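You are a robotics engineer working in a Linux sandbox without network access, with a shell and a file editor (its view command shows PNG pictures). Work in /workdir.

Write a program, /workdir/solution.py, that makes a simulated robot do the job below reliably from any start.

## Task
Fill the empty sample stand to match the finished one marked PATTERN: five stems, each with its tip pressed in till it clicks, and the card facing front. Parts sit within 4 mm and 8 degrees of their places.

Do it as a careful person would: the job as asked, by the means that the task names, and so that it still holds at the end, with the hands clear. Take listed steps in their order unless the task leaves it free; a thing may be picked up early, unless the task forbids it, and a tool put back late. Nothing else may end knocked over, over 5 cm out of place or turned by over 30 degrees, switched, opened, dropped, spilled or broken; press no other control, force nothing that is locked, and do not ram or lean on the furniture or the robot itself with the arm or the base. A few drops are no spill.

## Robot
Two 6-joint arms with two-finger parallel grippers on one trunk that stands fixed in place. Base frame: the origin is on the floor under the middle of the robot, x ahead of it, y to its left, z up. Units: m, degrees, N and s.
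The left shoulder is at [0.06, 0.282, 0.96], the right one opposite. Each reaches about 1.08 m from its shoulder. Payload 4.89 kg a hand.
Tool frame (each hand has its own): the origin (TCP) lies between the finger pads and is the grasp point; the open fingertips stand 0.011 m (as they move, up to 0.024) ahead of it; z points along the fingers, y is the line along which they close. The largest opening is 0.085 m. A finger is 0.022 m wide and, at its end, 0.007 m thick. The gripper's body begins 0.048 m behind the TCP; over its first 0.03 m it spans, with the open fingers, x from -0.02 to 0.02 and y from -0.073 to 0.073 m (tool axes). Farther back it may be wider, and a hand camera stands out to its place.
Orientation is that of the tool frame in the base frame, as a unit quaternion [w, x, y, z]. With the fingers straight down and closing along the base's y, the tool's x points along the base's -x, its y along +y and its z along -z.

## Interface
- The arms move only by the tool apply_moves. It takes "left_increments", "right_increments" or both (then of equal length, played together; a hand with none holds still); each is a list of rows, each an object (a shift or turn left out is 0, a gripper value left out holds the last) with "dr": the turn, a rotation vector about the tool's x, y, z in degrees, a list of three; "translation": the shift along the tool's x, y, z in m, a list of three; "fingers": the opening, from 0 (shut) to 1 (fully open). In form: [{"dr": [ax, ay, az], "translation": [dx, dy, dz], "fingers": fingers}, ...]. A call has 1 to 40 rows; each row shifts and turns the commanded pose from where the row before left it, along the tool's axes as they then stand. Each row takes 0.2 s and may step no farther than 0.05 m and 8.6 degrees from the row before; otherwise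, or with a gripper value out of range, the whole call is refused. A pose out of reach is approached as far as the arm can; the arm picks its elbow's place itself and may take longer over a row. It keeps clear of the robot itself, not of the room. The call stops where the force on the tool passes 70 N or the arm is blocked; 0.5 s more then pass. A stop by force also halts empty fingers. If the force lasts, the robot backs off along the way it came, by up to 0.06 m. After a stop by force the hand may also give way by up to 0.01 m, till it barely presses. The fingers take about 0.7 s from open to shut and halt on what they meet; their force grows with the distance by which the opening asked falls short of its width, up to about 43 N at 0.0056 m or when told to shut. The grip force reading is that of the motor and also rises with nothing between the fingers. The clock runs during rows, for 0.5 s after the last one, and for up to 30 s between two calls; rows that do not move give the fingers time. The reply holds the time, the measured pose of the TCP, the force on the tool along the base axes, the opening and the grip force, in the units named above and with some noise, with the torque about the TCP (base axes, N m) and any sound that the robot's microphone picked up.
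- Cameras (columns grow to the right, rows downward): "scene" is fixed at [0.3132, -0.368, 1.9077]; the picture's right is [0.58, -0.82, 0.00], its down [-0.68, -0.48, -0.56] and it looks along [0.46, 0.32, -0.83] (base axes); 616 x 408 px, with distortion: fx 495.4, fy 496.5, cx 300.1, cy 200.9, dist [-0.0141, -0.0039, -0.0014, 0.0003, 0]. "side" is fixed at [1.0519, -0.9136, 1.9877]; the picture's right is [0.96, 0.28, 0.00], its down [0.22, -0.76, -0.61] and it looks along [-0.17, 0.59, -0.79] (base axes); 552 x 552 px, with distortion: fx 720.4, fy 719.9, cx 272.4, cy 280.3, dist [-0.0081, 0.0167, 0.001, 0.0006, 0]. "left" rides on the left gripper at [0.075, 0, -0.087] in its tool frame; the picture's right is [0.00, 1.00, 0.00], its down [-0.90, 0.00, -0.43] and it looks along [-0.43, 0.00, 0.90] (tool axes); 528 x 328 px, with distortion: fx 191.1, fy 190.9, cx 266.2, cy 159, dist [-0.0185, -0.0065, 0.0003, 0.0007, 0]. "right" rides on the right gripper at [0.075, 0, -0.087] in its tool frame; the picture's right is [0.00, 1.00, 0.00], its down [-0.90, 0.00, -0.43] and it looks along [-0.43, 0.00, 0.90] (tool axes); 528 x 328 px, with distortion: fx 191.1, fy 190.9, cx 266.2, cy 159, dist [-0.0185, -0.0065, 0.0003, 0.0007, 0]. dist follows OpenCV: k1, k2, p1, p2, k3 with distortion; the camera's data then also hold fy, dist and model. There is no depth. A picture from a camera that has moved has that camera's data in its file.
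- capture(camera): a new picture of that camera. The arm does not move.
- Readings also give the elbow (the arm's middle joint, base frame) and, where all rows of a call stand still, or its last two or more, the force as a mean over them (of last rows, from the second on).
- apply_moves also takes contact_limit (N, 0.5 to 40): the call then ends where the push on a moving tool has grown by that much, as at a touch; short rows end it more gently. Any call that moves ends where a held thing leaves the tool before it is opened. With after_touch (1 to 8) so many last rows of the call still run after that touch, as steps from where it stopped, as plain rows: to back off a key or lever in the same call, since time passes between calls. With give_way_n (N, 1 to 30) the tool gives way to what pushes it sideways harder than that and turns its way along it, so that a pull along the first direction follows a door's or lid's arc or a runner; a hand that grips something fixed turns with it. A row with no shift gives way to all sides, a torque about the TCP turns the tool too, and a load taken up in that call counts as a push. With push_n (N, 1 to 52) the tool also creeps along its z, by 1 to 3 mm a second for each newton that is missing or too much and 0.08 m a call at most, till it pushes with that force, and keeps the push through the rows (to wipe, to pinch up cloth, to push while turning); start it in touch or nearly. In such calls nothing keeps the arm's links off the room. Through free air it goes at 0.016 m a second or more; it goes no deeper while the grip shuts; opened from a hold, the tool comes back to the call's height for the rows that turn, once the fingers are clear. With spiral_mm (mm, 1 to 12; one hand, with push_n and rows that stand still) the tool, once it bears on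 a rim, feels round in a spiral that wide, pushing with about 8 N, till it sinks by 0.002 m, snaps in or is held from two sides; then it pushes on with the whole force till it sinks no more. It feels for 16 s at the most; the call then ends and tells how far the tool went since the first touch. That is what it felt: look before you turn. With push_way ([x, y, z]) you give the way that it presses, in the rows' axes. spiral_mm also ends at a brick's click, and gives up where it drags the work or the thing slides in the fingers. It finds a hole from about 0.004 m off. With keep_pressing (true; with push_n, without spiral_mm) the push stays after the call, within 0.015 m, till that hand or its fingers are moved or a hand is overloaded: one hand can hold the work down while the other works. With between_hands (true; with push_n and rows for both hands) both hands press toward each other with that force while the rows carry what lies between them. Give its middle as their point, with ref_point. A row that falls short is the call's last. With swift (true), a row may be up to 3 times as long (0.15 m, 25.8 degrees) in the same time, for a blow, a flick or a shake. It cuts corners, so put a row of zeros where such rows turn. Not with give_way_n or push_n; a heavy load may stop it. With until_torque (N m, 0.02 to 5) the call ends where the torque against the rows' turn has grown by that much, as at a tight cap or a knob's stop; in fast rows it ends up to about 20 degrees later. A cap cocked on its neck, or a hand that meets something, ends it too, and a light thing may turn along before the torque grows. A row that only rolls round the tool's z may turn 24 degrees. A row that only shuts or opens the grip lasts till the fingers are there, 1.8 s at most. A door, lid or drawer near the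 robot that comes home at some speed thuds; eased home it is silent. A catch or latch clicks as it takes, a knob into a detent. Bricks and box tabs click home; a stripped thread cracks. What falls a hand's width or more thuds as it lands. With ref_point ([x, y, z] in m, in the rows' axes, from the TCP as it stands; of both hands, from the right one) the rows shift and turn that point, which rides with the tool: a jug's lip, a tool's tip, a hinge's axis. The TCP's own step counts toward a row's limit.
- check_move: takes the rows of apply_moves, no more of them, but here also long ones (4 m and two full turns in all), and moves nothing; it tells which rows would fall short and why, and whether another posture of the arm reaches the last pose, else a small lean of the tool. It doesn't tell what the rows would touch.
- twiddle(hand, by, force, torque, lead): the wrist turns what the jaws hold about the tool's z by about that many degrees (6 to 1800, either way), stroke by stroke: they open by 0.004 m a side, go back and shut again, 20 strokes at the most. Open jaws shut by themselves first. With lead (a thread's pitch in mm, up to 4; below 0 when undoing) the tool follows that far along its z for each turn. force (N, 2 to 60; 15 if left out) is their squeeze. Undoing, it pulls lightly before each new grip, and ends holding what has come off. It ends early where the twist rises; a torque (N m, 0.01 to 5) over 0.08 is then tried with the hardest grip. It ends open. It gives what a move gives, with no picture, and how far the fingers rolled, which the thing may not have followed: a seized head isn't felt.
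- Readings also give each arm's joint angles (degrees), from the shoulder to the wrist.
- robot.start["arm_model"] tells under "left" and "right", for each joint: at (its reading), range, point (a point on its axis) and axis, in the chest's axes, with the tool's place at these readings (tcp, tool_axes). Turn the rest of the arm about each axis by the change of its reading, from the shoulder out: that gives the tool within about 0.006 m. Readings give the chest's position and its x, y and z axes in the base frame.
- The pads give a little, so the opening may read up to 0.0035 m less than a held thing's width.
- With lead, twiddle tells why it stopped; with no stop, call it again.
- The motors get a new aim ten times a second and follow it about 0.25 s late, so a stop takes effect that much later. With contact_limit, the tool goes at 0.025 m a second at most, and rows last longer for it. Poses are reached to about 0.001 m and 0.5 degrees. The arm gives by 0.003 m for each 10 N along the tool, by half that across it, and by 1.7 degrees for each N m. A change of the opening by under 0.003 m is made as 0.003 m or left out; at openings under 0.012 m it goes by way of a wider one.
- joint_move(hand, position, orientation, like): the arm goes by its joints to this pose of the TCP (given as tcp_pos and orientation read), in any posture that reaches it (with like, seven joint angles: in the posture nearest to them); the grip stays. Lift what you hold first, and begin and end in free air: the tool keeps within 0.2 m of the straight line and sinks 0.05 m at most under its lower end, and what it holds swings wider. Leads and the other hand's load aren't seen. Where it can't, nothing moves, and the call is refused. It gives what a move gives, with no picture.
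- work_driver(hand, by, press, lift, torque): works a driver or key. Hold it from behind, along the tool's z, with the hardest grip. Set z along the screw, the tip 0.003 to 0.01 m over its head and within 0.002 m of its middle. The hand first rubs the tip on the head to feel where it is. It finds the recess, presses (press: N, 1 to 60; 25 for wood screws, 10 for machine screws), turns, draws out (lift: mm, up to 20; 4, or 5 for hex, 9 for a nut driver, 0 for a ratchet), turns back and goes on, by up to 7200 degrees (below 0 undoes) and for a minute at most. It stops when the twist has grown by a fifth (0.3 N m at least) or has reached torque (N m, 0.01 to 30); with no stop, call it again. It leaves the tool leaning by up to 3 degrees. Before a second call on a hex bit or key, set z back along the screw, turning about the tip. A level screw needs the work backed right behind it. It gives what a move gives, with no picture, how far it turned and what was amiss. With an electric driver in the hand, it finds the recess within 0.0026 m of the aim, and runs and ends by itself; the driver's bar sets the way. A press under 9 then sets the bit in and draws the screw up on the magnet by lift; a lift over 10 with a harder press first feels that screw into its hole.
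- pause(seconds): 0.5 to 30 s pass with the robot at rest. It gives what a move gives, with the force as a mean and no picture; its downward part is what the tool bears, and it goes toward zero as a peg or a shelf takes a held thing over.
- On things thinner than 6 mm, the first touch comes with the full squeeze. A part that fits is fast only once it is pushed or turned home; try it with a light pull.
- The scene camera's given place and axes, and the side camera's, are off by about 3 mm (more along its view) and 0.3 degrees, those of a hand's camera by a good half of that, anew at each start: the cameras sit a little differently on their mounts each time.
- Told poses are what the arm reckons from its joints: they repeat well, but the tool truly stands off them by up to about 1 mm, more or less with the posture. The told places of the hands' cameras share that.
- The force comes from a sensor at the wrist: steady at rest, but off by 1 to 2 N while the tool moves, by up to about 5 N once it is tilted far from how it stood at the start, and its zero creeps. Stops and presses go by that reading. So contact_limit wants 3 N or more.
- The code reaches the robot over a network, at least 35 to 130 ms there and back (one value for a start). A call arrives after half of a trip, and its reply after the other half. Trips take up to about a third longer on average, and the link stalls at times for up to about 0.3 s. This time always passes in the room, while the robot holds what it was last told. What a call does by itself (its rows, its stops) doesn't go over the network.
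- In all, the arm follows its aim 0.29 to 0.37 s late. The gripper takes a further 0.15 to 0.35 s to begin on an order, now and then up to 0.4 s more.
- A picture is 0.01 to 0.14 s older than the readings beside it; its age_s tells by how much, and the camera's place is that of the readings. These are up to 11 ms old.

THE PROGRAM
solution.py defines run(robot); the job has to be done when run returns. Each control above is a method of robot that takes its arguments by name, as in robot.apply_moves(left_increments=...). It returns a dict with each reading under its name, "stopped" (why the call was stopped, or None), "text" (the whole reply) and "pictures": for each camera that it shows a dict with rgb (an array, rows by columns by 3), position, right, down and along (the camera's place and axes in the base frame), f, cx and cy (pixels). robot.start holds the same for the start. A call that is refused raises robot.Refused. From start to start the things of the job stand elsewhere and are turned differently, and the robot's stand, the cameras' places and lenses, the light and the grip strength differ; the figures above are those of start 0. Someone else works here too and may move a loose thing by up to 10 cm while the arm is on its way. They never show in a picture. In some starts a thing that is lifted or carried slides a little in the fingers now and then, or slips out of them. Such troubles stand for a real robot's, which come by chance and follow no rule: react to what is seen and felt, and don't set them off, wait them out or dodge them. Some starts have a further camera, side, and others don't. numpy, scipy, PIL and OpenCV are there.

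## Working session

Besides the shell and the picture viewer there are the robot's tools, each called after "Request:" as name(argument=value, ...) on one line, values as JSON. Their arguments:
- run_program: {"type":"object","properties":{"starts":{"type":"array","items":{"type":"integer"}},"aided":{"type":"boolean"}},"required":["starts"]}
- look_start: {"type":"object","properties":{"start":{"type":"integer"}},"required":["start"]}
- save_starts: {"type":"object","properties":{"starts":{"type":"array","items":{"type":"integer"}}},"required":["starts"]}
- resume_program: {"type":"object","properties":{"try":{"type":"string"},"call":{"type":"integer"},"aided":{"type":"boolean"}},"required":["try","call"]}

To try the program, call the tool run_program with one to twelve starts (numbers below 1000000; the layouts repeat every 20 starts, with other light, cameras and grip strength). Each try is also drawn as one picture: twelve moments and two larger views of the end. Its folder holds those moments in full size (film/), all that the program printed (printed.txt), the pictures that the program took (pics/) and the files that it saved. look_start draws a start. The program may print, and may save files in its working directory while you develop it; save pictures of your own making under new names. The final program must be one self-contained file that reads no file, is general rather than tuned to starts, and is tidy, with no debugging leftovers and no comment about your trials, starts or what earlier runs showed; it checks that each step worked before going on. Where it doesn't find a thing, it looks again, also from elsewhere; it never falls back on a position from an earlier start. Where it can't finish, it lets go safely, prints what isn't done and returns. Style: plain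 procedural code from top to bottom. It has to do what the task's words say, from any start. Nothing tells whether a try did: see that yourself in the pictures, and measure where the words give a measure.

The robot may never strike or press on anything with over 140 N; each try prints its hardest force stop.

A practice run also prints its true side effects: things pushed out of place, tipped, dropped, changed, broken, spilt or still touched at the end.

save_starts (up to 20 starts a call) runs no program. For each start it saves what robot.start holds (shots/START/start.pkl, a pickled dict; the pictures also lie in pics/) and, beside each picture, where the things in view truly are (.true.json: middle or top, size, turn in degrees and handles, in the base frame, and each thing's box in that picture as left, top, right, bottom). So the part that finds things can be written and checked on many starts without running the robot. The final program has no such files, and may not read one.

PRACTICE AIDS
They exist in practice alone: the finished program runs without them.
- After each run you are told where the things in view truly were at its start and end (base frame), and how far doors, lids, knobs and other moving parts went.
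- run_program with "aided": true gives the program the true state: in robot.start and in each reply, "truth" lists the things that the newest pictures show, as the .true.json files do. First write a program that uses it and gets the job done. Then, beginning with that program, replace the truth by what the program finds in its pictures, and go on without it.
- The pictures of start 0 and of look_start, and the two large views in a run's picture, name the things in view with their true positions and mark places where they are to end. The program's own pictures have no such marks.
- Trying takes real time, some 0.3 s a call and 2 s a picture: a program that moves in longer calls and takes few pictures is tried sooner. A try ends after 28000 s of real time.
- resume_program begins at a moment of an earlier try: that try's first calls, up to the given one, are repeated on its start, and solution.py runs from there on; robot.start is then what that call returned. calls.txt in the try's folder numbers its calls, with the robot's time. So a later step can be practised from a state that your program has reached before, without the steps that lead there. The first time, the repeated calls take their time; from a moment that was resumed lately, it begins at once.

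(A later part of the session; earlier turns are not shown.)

```bash
cd /workdir && ls && wc -l src/*.py && cat mk.sh && cat src/p1.py
```

```text
a2.py
a3.py
base0.py
cl.py
ds.py
dump.py
dv.py
e1.py
e10.py
e11.py
e2.py
e3.py
e4.py
e40.py
e41.py
e42.py
e43.py
e44.py
e45.py
e46.py
e5.py
e6.py
e7.py
e8.py
e9.py
ed1.py
est.py
ev.py
exp0.py
fit0.py
fs.py
grab.py
grab2.py
h2.py
h3.py
h4.py
hv.py
lib0.py
lying.pkl
mk.sh
mkset.log
mkset.py
nt.sh
pics
pk.py
pv.py
r41.pkl
rp.py
runs
shots
sk.py
sol030.py
solution.py
src
src_old1
src_old2
src_old3
src_old4
src_old5
src_old6
start0
t1.py
t10.py
t11.py
t12.py
t13.py
t14.py
t15.py
t16.py
t17.py
t17b.py
t18.py
t19.py
t2.py
t20.py
t21.py
t22.py
t23.py
t24.py
t25.py
t26.py
t27.py
t28.py
t29.py
t3.py
t30.py
t31.py
t32.py
t33.py
t34.py
t35.py
t36.py
t37.py
t38.py
t4.py
t40.py
t41.py
t42.py
t43.py
t44.py
t45.py
t46.py
t47.py
t48.py
t49.py
t5.py
t50.py
t51.py
t6.py
t7.py
t8.py
t9.py
tb.py
tt.py
v
w0.py
w1.py
    19 src/c1.py
    22 src/c2.py
    32 src/c3.py
    62 src/dev.py
   305 src/p1.py
   246 src/p2.py
   484 src/p3.py
   289 src/p4.py
   641 src/p5.py
  2100 total
cd /workdir; cat src/p1.py src/p2.py src/p3.py src/p4.py src/p5.py src/dev.py > solution.py; python3 -c "import ast;ast.parse(open(\"solution.py\").read())"; wc -l solution.py
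"""Fill the empty sample stand to match the one marked PATTERN.

Lengths are in metres and angles in degrees.  A pose is (position, rotation matrix) in the base
frame; a "spot" is (x, y, yaw) of a thing that stands flat on the bench, with its own x pointing
away from the robot.
"""
import functools
import itertools
from types import SimpleNamespace

import cv2
import numpy as np
from scipy.optimize import linear_sum_assignment
from scipy.spatial import cKDTree
from scipy.spatial.transform import Rotation

# ---------------------------------------------------------------- geometry

UP = np.array([0.0, 0.0, 1.0])
FINGERS_DOWN = np.diag([-1.0, 1.0, -1.0])
BENCH = 0.75
SKYLINE = 0.875


class Setback(Exception):
    """A step did not work out; the job goes on after a fresh look."""


def unit(v):
    return np.asarray(v, float) / max(np.linalg.norm(v), 1e-12)


def turn(axis, degrees=1.0):
    return Rotation.from_rotvec(np.asarray(axis, float) * degrees, degrees=True).as_matrix()


def heading(degrees):
    return np.array([np.cos(np.radians(degrees)), np.sin(np.radians(degrees)), 0.0])


def bearing(v):
    return np.degrees(np.arctan2(v[1], v[0]))


def wrap(degrees):
    return (degrees + 180.0) % 360.0 - 180.0


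def swing(a, b):
    """Rotation vector of the shortest turn from direction a to direction b."""
    cross = np.cross(unit(a), unit(b))
    return unit(cross) * np.degrees(np.arctan2(np.linalg.norm(cross), unit(a) @ unit(b)))


def tool(azimuth, tilt, roll=0.0):
    """Fingers down, leaning to point along the azimuth; the camera is on the rear side."""
    return turn(UP, azimuth) @ turn([1, 0, 0], roll) @ turn([0, 1, 0], -tilt) @ FINGERS_DOWN


def on_bench(spot):
    return np.array([spot[0], spot[1], BENCH]), turn(UP, spot[2])


def carry(pose, points):
    return np.asarray(points, float) @ pose[1].T + pose[0]


def local(pose, points):
    return (np.asarray(points, float) - pose[0]) @ pose[1]


def compose(outer, inner):
    return carry(outer, inner[0]), outer[1] @ inner[1]


def inverse(pose):
    return -pose[0] @ pose[1], pose[1].T


def shifted(pose, by):
    return pose[0] + np.asarray(by, float), pose[1]


def grid(*axes):
    return np.array(list(itertools.product(*axes)), float)


def span(reach, step):
    return np.arange(-round(reach / step), round(reach / step) + 1) * step


def block(x, y, z):
    """Corners of a box given in mm."""
    return grid(x, y, z) / 1000


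def lathe(*profile, at=(0, 0)):
    """Points of a convex round body from (height, radius) pairs in mm."""
    return np.array([[at[0] + r * np.cos(a), at[1] + r * np.sin(a), h] for h, r in profile
                     for a in np.arange(24) * np.pi / 12]) / 1000


# ---------------------------------------------------------------- reach and clearance

SIDE = {"left": 1, "right": -1}
OTHER = {"left": "right", "right": "left"}
SHOULDER = {hand: np.array([0.06, side * 0.42, 0.96]) for hand, side in SIDE.items()}
JOINT_LOW = np.array([-165, -90, 14, -60, 20, -170])
JOINT_HIGH = np.array([165, 105, 160, 268, 160, 170])
FULL_OPENING = 0.085
EMPTY = 0.0008


def wrist_and_pan(hand, pose):
    """The centre of the wrist, and the heading of the plane in which the arm bends."""
    wrist = pose[0] - 0.242 * pose[1][:, 2]
    away = wrist - SHOULDER[hand]
    return wrist, bearing(away) + SIDE[hand] * np.degrees(np.arcsin(0.134 / max(np.hypot(*away[:2]), 0.2)))


def posture(hand, pose):
    """Joint angles and the centres of the wrist's housings, or None if out of reach."""
    side, axes, (wrist, pan) = SIDE[hand], pose[1], wrist_and_pan(hand, pose)
    away = wrist - SHOULDER[hand]
    if np.hypot(*away[:2]) < 0.2:
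        return None
    ahead, across = heading(pan), heading(pan + 90)
    link = unit(np.cross(axes[:, 2], across))
    out, high = (away - 0.1 * link) @ ahead, (away - 0.1 * link)[2]
    bend = (out ** 2 + high ** 2 - 0.425 ** 2 - 0.392 ** 2) / (2 * 0.425 * 0.392)
    if abs(bend) >= 1:
        return None
    elbow = np.arccos(bend)
    lift = np.arctan2(out, high) - np.arctan2(0.392 * np.sin(elbow), 0.425 + 0.392 * bend)
    level = np.cross(across, link)
    joints = np.degrees([
        -side * np.radians(pan), lift, elbow, lift + elbow - np.arctan2(-link[2], link @ ahead),
        np.pi / 2 + np.arctan2(side * np.cross(level, axes[:, 2]) @ link, level @ axes[:, 2]),
        np.arctan2(side * np.cross(link, axes[:, 0]) @ axes[:, 2], -link @ axes[:, 0])])
    if (joints < JOINT_LOW).any() or (joints > JOINT_HIGH).any():
        return None
    housing = wrist - 0.1 * link
    return joints, np.array([wrist, housing, housing + side * 0.134 * across])


def within_reach(hand, pose):
    """The pose, drawn in toward the shoulder as far as it takes to reach it."""
    inward = unit((SHOULDER[hand] - pose[0]) * [1, 1, 0])
    nearer = (shifted(pose, back * inward) for back in np.arange(0, 0.25, 0.005))
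    return next((trial for trial in nearer if posture(hand, trial)), pose)


def finger_end(opening):
    """How far the fingertips stand ahead of the TCP."""
    return np.sqrt(0.0571 ** 2 - (opening / 2 - 0.0052) ** 2) - 0.0329


def hand_sections(opening):
    """The gripper as lofts of (z, x from, x to, half width) in mm."""
    end, half = finger_end(opening) * 1000, opening * 500
    return [[(end, -11, 11, half + 8), (end - 5, -11, 11, half + 13), (end - 22, -11, 11, half + 15),
             (end - 25, -17, 17, half + 22), (end - 44, -19, 19, half + 34),
             (-65, -20, 20, 66 + 0.3 * half), (-80, -36, 36, 60), (-95, -39, 39, 42),
             (-200, -42, 42, 42)],
            [(-79, -58, -30, 26), (-121, -58, -30, 26)],
            [(-79, 40, 104, 15), (-113, 40, 104, 15)]]


@functools.lru_cache(None)
def hand_points(opening):
    """Points on the gripper's surface, in the tool frame."""
    points = []
    for loft in hand_sections(opening):
        for a, b in zip(loft, loft[1:]):
            for z, x0, x1, y in np.linspace(a, b, int((a[0] - b[0]) / 10) + 2):
                xs = np.linspace(x0, x1, int((x1 - x0) / 9) + 2)
                ys = np.linspace(-y, y, int(y / 4.5) + 2)
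                points += [block(xs, (-y, y), [z]), block((x0, x1), ys, [z])]
    return np.vstack(points)


def prism(spot, x, y, height):
    """An obstacle on the bench: a box given in mm in the frame of a spot."""
    centre = carry(on_bench(spot), [sum(x) / 2000, sum(y) / 2000, 0])
    return [centre[0], centre[1], *heading(spot[2])[:2], (x[1] - x[0]) / 2000, (y[1] - y[0]) / 2000,
            BENCH + height / 1000]


def distance(points, prisms):
    """Distance from each point to the nearest obstacle; negative inside one."""
    x, y, cos, sin, half_x, half_y, top = np.array(prisms).T
    dx, dy = points[:, :1] - x, points[:, 1:2] - y
    gaps = np.array([abs(dx * cos + dy * sin) - half_x, abs(dy * cos - dx * sin) - half_y,
                     points[:, 2:] - top])
    return (np.linalg.norm(np.maximum(gaps, 0), axis=0) + np.minimum(gaps.max(0), 0)).min(1)


def clearance(hand, pose, shape, prisms):
    """Least gap between the hand and the obstacles; -1 if the pose is out of reach."""
    arm = posture(hand, pose)
    if arm is None or posture(hand, shifted(pose, 0.03 * UP)) is None:
        return -1.0
    points = carry(pose, shape)
    return min(distance(points, prisms).min(), points[shape[:, 2] < -0.04, 2].min() - BENCH,
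               distance(arm[1], prisms).min() - 0.07, arm[1][:, 2].min() - BENCH - 0.07)


# ---------------------------------------------------------------- motion

def measured(cell, hand):
    w, x, y, z = cell.reading[hand + "_orientation"]
    return np.array(cell.reading[hand + "_tcp_pos"]), Rotation.from_quat([x, y, z, w]).as_matrix()


def opening(cell, hand):
    return float(np.clip(cell.reading[hand + "_opening"], 0, FULL_OPENING))


def load(cell, hand):
    return cell.reading[hand + "_ft_force"][2]


def lean_and_azimuth(axes):
    lean = swing(-UP, axes[:, 2])
    return lean, bearing((turn(lean, -1) @ axes @ FINGERS_DOWN)[:, 0])


def poses_between(hand, start, goal, step):
    """A straight path on which the wrist rolls the way that keeps it inside its range."""
    (lean0, azimuth0), (lean1, azimuth1) = lean_and_azimuth(start[1]), lean_and_azimuth(goal[1])
    pan0, pan1 = wrist_and_pan(hand, start)[1], wrist_and_pan(hand, goal)[1]
    twist = wrap(azimuth1 - pan1) - wrap(azimuth0 - pan0) + pan1 - pan0
    first, last = posture(hand, start), posture(hand, goal)
    if first and last:
        change = last[0] - first[0]
        twist += 360 * round((SIDE[hand] * (change[5] - change[0]) - twist) / 360)
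    count = int(np.ceil(max(np.linalg.norm(goal[0] - start[0]) / step - 1e-3,
                            (np.linalg.norm(lean1 - lean0) + abs(twist)) / 8 - 1e-3, 1)))
    return [(start[0] + (goal[0] - start[0]) * t,
             turn(lean0 + (lean1 - lean0) * t) @ tool(azimuth0 + twist * t, 0))
            for t in np.arange(1, count + 1) / count]


def move(cell, hand, *goals, step=0.03, fingers=None, rest=1, touch=None):
    """Go through the poses in straight lines.  Returns True if a touch ended the move.

    The robot takes rows to 0.1 mm and 0.01 degrees, so the commanded pose is tracked with rows
    that are rounded likewise."""
    path = [cell.aim[hand]]
    for goal in goals:
        path += poses_between(hand, path[-1], goal, step)
    path = path[1:] + [path[-1]] * rest
    options = {"contact_limit": touch} if touch else {}
    for first in range(0, len(path), 40):
        rows = []
        for position, axes in path[first:first + 40]:
            here, facing = cell.aim[hand]
            shift = np.round((position - here) @ facing, 4)
            spin = np.round(Rotation.from_matrix(facing.T @ axes).as_rotvec(degrees=True), 2)
            cell.aim[hand] = here + facing @ shift, facing @ turn(spin)
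            rows.append({"translation": shift.tolist(), "dr": spin.tolist()})
        if fingers is not None:
            rows[0]["fingers"] = min(fingers / FULL_OPENING, 1.0)
        cell.reading = cell.robot.apply_moves(**{hand + "_increments": rows}, **options)
        cell.clicked |= "snap" in str(cell.reading.get("heard"))
        stopped = cell.reading["stopped"]
        if stopped:
            cell.aim[hand] = measured(cell, hand)
        if cell.held and opening(cell, cell.held.hand) < EMPTY:
            name, cell.held = cell.held.name, None
            raise Setback(f"the {name} slipped out of the fingers")
        if stopped and touch:
            return True
        if stopped:
            raise Setback(f"the {hand} hand's move was cut short: {stopped}")
    return False


def set_fingers(cell, hand, width):
    move(cell, hand, fingers=width)
    return opening(cell, hand)


def travel(cell, hand, goal, fingers=None, aside=(0, 0, 0)):
    """Rise clear of everything on the bench, cross over, and come straight down.  Tells if the goal was reached.

    The crossing goes by way of a point that lies "aside" from the goal."""
    start, shape = cell.aim[hand], hand_points(0)
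    if cell.held and cell.held.hand == hand:
        shape = np.vstack([shape, carry(cell.held.grip, np.vstack(SHAPES[cell.held.name]))])
    hang = max(-(shape @ axes[2]).min() for _, axes in [start, *poses_between(hand, start, goal, 1)])
    up, over = (shifted(pose, max(SKYLINE + hang - pose[0][2], 0) * UP) for pose in (start, goal))
    corners = [start, up, *[shifted(over, aside)] * any(aside), over, goal]
    path = [pose for a, b in zip(corners, corners[1:]) for pose in poses_between(hand, a, b, 0.03)]
    move(cell, hand, *(within_reach(hand, pose) for pose in path), step=0.045, fingers=fingers)
    error = measured(cell, hand)[0] - cell.aim[hand][0]
    cell.aim[hand] = shifted(cell.aim[hand], error if np.linalg.norm(error) > 0.002 else error / 2)
    return np.linalg.norm(cell.aim[hand][0] - goal[0]) < 0.01


def park(cell, hand):
    goal = np.array([0.45, SIDE[hand] * 0.5, 1.0]), tool(0, 0)
    if np.linalg.norm(cell.aim[hand][0] - goal[0]) > 0.01:
        travel(cell, hand, goal)
```

```bash
cd /workdir && cat src/p2.py
```

```text
# ---------------------------------------------------------------- pictures

def picture(cell, hand, raw):
    """A hand camera's picture, with its hand's pose and with colours relative to the bench's."""
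    place, mount = cell.mounts[hand]
    axes = np.array([raw["right"], raw["down"], raw["along"]], float)
    facing = axes.T @ mount
    pose = np.array(raw["position"], float) - facing @ place, facing
    pic = SimpleNamespace(hand=hand, raw=raw, axes=axes, pose=pose, image=raw["rgb"].astype(np.float32),
                          eye=carry(pose, place + cell.lens_shift[hand]))
    pic.mask = open_view(pic, finger_bodies(pose, opening(cell, hand)), 1)
    points = grid(np.arange(*cell.area[:2], 0.005), np.arange(*cell.area[2:], 0.005), [BENCH])
    pixels = project(pic, points[ground(cell, points) == BENCH])
    bare = pic.mask * open_view(pic, [body for name in cell.spots for body in bodies_of(cell, name, cell.spots[name])])
    colours = sample(pic.image, pixels)[sample(bare, pixels) > 0.99]
    if len(colours) > 100:
        ranked = colours[np.argsort(colours.sum(1))]
        cell.white[hand] = ranked[int(0.55 * len(ranked)):int(0.8 * len(ranked))].mean(0)
    pic.image /= cell.white[hand]
    return pic


def take(cell, hand):
    return picture(cell, hand, cell.robot.capture(camera=hand)["pictures"][hand])


def pads(end, width, half=11, thick=8):
    return [block((-half, half), (s * width * 500, s * (width * 500 + thick)),
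                  (end * 1000 - 37.5, end * 1000)) for s in (-1, 1)]


def finger_bodies(pose, width):
    """Convex bodies that cover the two fingers."""
    end, half = finger_end(width) * 1000, width * 500
    bodies = pads(end / 1000, width, 10.3)
    for s in (-1, 1):
        bodies.append(block((-11, 10), (s * (half + 7), s * (half + 15)), (end - 50, end - 12)))
        bodies.append(np.vstack([block((-17, 17), (s * (half + 4), s * (half + 23)), [end - 30]),
                                 block((-19, 14), (s * 3, s * 72), [-62])]))
    bodies.append(block((-20, 14), (-45, 45), (-62, -48)))
    return [carry(pose, body) for body in bodies]


def flatten(pic, points):
    seen = (points - pic.eye) @ pic.axes.T
    return seen[..., :2] / np.maximum(seen[..., 2:], 1e-3)


def project(pic, points):
    x, y = np.moveaxis(np.clip(flatten(pic, points), -2.5, 2.5), -1, 0)
    k1, k2, p1, p2, k3 = pic.raw["dist"]
    r2 = x * x + y * y
    gain = 1 + np.minimum(r2, 3) * (k1 + np.minimum(r2, 3) * (k2 + np.minimum(r2, 3) * k3))
    return np.stack([pic.raw["f"] * (x * gain + 2 * p1 * x * y + p2 * (r2 + 2 * x * x)) + pic.raw["cx"],
                     pic.raw["fy"] * (y * gain + p1 * (r2 + 2 * y * y) + 2 * p2 * x * y) + pic.raw["cy"]],
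                    -1) - 0.5


def sample(image, pixels):
    """Bilinear look-up; zero outside the picture."""
    flat = np.asarray(pixels, np.float32).reshape(-1, 2)
    padded = np.pad(flat, ((0, -len(flat) % 1024 + 1024), (0, 0))).reshape(-1, 1024, 2)
    values = cv2.remap(image, padded[..., 0], padded[..., 1], cv2.INTER_LINEAR)
    return values.reshape(-1, *image.shape[2:])[:len(flat)].reshape(pixels.shape[:-1] + image.shape[2:])


def blur(image, sigma):
    return cv2.GaussianBlur(image, (0, 0), sigma)


def open_view(pic, bodies, margin=2):
    """Mask of the pixels that the bodies don't cover."""
    mask = np.ones(pic.image.shape[:2], np.uint8)
    for body in bodies:
        if ((body - pic.eye) @ pic.axes[2]).min() > 0.005:
            cv2.fillConvexPoly(mask, cv2.convexHull(np.round(project(pic, body)).astype(np.int32)), 0)
    size = np.ones((2 * margin + 1,) * 2, np.uint8)
    return cv2.erode(mask, size, borderValue=0).astype(np.float32)


def changes(view, empty):
    """The view with only what has come into it since the empty picture was taken."""
    gain = np.median((view.image + 0.05) / (empty.image + 0.05), axis=(0, 1))
    return SimpleNamespace(**{**vars(view), "image": view.image - gain * empty.image})


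def close_up(pic, point):
    """The part of a picture round a point, as an ideal camera that looks straight there would see it.

    Its "grain" holds the doubled direction of the edge at each pixel, and the mask; "glints" marks round
    highlights, "dots" whatever is small and much brighter than its surroundings."""
    along = unit(point - pic.eye)
    right = unit(np.cross(pic.axes[1], along))
    axes, focal = np.array([right, np.cross(along, right), along]), 1.25 * pic.raw["f"]
    columns, rows = np.meshgrid(np.arange(200) - 99.5, np.arange(200) - 99.5)
    pixels = project(pic, pic.eye + np.dstack([columns / focal, rows / focal, np.ones_like(rows)]) @ axes)
    image, mask = sample(pic.image, pixels), sample(pic.mask, pixels)
    down, across = np.gradient(blur(image, 1), axis=(0, 1))
    grain = ((across + 1j * down) ** 2).sum(-1) / ((across ** 2 + down ** 2).sum(-1) + 0.015 ** 2)
    (yy, xy), (_, xx) = map(np.gradient, np.gradient(blur(image.mean(-1), 2.0)))
    glints = np.tanh(np.maximum(-(xx + yy) / 2 - np.hypot((xx - yy) / 2, xy), 0) / 0.014)
    dots = np.tanh(cv2.morphologyEx(image.mean(-1), cv2.MORPH_TOPHAT, np.ones((9, 9))) / 0.3) * mask
    return SimpleNamespace(eye=pic.eye, axes=axes, raw=dict(f=focal, fy=focal, cx=100, cy=100, dist=[0] * 5),
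                           image=image, mask=mask, glints=blur(cv2.dilate(glints, np.ones((5, 5))), 1), dots=dots,
                           grain=np.float32(np.dstack([grain.real, grain.imag, mask])))


def nearness(pic, points):
    """A weight that favours the pictures taken from close by."""
    return (0.3 / np.linalg.norm(points - pic.eye, axis=-1)) ** 4


def likeness(colours, wanted, shade=0.35, tint=0.12):
    """1 where the colours are the wanted one, falling to 0; shading counts less than hue."""
    def split(c):
        level = np.mean(c, -1, keepdims=True)
        return np.log(level[..., 0] + 0.12), (c - level) / (level + 0.15)

    (level, hue), (level0, hue0) = split(colours), split(np.array(wanted))
    slack = tint + 0.25 * np.linalg.norm(hue0, axis=-1)
    return np.exp(-0.5 * ((level - level0) ** 2 / shade ** 2 + ((hue - hue0) ** 2).sum(-1) / slack ** 2))


# ---------------------------------------------------------------- fitting models to edges

def outline(pic, bodies):
    """Points along the silhouettes of convex bodies, as weights on the bodies' stacked corners.

    Returns the two corner indices and the fraction for each point, and its normal in the picture.
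    Points that another body covers are left out."""
    corners = np.vstack(bodies)
    flat = flatten(pic, corners) * pic.raw["f"]
    firsts = np.cumsum([0] + [len(body) for body in bodies])
    hulls = [a + cv2.convexHull(flat[a:b].astype(np.float32), returnPoints=False)[:, 0]
             for a, b in zip(firsts, firsts[1:])]
    found = []
    for hull in hulls:
        after = np.roll(hull, -1)
        run = np.r_[0, np.cumsum(np.linalg.norm(flat[after] - flat[hull], axis=1))]
        count = int(np.clip(run[-1] / 1.5, 8, 300))
        along = (np.arange(count) + 0.5) * run[-1] / count
        i = np.clip(np.searchsorted(run, along) - 1, 0, len(hull) - 1)
        a, b, part = hull[i], after[i], (along - run[i]) / (run[i + 1] - run[i] + 1e-12)
        at = flat[a] + (flat[b] - flat[a]) * part[:, None]
        keep = np.ones(count, bool)
        for other in hulls:
            if other is not hull:
                edge = flat[np.roll(other, -1)] - flat[other]
                out = edge[:, ::-1] * [1, -1] / (np.linalg.norm(edge, axis=1, keepdims=True) + 1e-12)
                keep &= ((at[:, None] - flat[other]) * out).sum(-1).max(1) > 0.7
        found.append((a[keep], b[keep], part[keep]))
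    a, b, part = (np.concatenate(column) for column in zip(*found))
    edge = flat[b] - flat[a]
    return a, b, part[:, None], edge[:, ::-1] * [1, -1] / (np.linalg.norm(edge, axis=1)[:, None] + 1e-12)


def edge_offsets(pic, pixels, normals, reach):
    """Distance in pixels along each normal to the strongest near edge, and its strength."""
    steps = np.arange(-reach - 1, reach + 1.01, 0.5)
    line = pixels[:, None] + steps[:, None] * normals[:, None]
    tangent = (normals[:, ::-1] * [1, -1])[:, None]
    profile = sum(sample(pic.image, line + k * tangent) for k in (-0.8, 0, 0.8)) / 3
    slope = np.linalg.norm(profile[:, 2:] - profile[:, :-2], axis=-1)
    peak = (slope[:, 1:-1] >= slope[:, 2:]) & (slope[:, 1:-1] >= slope[:, :-2])
    best = np.argmax(peak * slope[:, 1:-1] * np.exp(-0.85 * (steps[2:-2] / reach) ** 2), 1)
    rows = np.arange(len(slope))
    before, at, after = (slope[rows, best + k] for k in range(3))
    finer = 0.25 * np.clip((before - after) / np.minimum(before - 2 * at + after, -1e-6), -1, 1)
    return steps[2:-2][best] + finer, at * peak[rows, best]


def fit(pics, model, guess, spread, reaches=(3, 2, 1.5, 1.5), contrast=0.1):
    """Adjust the numbers of model(numbers, pic) -> bodies till the outlines lie on edges.

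    Returns the numbers and the share of the visible outline that has an edge under it."""
    guess, spread = np.array(guess, float), np.array(spread, float)
    numbers = guess
    for reach in reaches:
        slopes, offsets, weights = [], [], []
        for pic in pics:
            a, b, part, normals = outline(pic, model(numbers, pic))
            pixels = []
            for trial in [numbers, *(numbers + np.diag(spread) / 100)]:
                corners = np.vstack(model(trial, pic))
                pixels.append(project(pic, corners[a] * (1 - part) + corners[b] * part))
            seen = sample(pic.mask, pixels[0]) > 0.99
            offset, strength = edge_offsets(pic, pixels[0], normals, reach)
            slopes.append(100 * ((np.array(pixels[1:]) - pixels[0]) * normals).sum(-1).T[seen])
            offsets.append(offset[seen])
            weights.append(np.minimum(strength[seen] / contrast, 1) ** 2)
        slopes, offsets, weights = np.vstack(slopes), np.concatenate(offsets), np.concatenate(weights)
        if len(offsets) < 8:
            return guess, 0.0
        step = np.zeros(len(guess))
        for scale in (reach, reach / 2, reach / 3, max(reach / 4, 0.4)):
            trust = weights / (1 + ((offsets - slopes @ step) / scale) ** 2) ** 2
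            step = np.linalg.solve(slopes.T @ (slopes * trust[:, None]) + np.eye(len(guess)) / 2,
                                   slopes.T @ (trust * offsets) + (guess - numbers) / spread / 2)
        numbers = numbers + step * spread
    return numbers, float(np.mean(weights * (abs(offsets - slopes @ step) < 0.7)))


def edge_scores(pics, bodies, shifts, contrast=0.1):
    """For each shift of the bodies, how well their outlines meet edges (0 to 1)."""
    total, count = np.zeros(len(shifts)), np.zeros(len(shifts))
    corners = np.vstack(bodies)
    for pic in pics:
        a, b, part, normals = outline(pic, bodies)
        pixels = project(pic, corners[a] * (1 - part) + corners[b] * part + shifts[:, None])
        smooth = blur(pic.image, 0.7)
        step = sample(smooth, pixels + 0.7 * normals) - sample(smooth, pixels - 0.7 * normals)
        seen = sample(pic.mask, pixels) > 0.99
        total += (np.tanh(np.linalg.norm(step, axis=-1) / (2 * contrast)) * seen).sum(1)
        count += seen.sum(1)
    return total / np.maximum(count, 0.5 * count.max() + 10)


def agreement(views, bodies, shifts):
    """For each shift of the bodies, how well their outlines follow the grain of the close-ups (-1 to 1)."""
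    total, count = np.zeros(len(shifts)), np.zeros(len(shifts))
    corners = np.vstack(bodies)
    for view in views:
        a, b, part, normals = outline(view, bodies)
        pixels = project(view, corners[a] * (1 - part) + corners[b] * part + shifts[:, None])
        (cos, sin, seen), (x, y) = np.moveaxis(sample(view.grain, pixels), -1, 0), normals.T
        total += (seen * (cos * (x * x - y * y) + sin * 2 * x * y)).sum(1)
        count += seen.sum(1)
    return total / np.maximum(count, 0.5 * count.max() + 10)


def calibrate(cell, hand, pics):
    """Find the camera's true place on the hand from the open fingers in its pictures."""
    bare = [SimpleNamespace(**{**vars(pic), "mask": open_view(pic, finger_bodies(pic.pose, FULL_OPENING)[2:], 1)})
            for pic in pics]
    shape = pads(0.0099, FULL_OPENING, 9.1)
    steps = span(0.005, 0.001)
    shifts = grid(steps, steps, 2 * steps) @ cell.mounts[hand][1]
    scores = sum(edge_scores([pic], [carry(pic.pose, pad) for pad in shape], -shifts @ pic.pose[1].T, 0.25)
                 for pic in bare)
    shift, _ = fit(bare, lambda n, pic: [carry(pic.pose, pad - n) for pad in shape],
                   shifts[scores.argmax()], [0.003] * 3, contrast=0.2)
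    cell.lens_shift[hand] = cell.lens_shift[hand] + shift
    for pic in pics:
        pic.eye = pic.eye + pic.pose[1] @ shift
```

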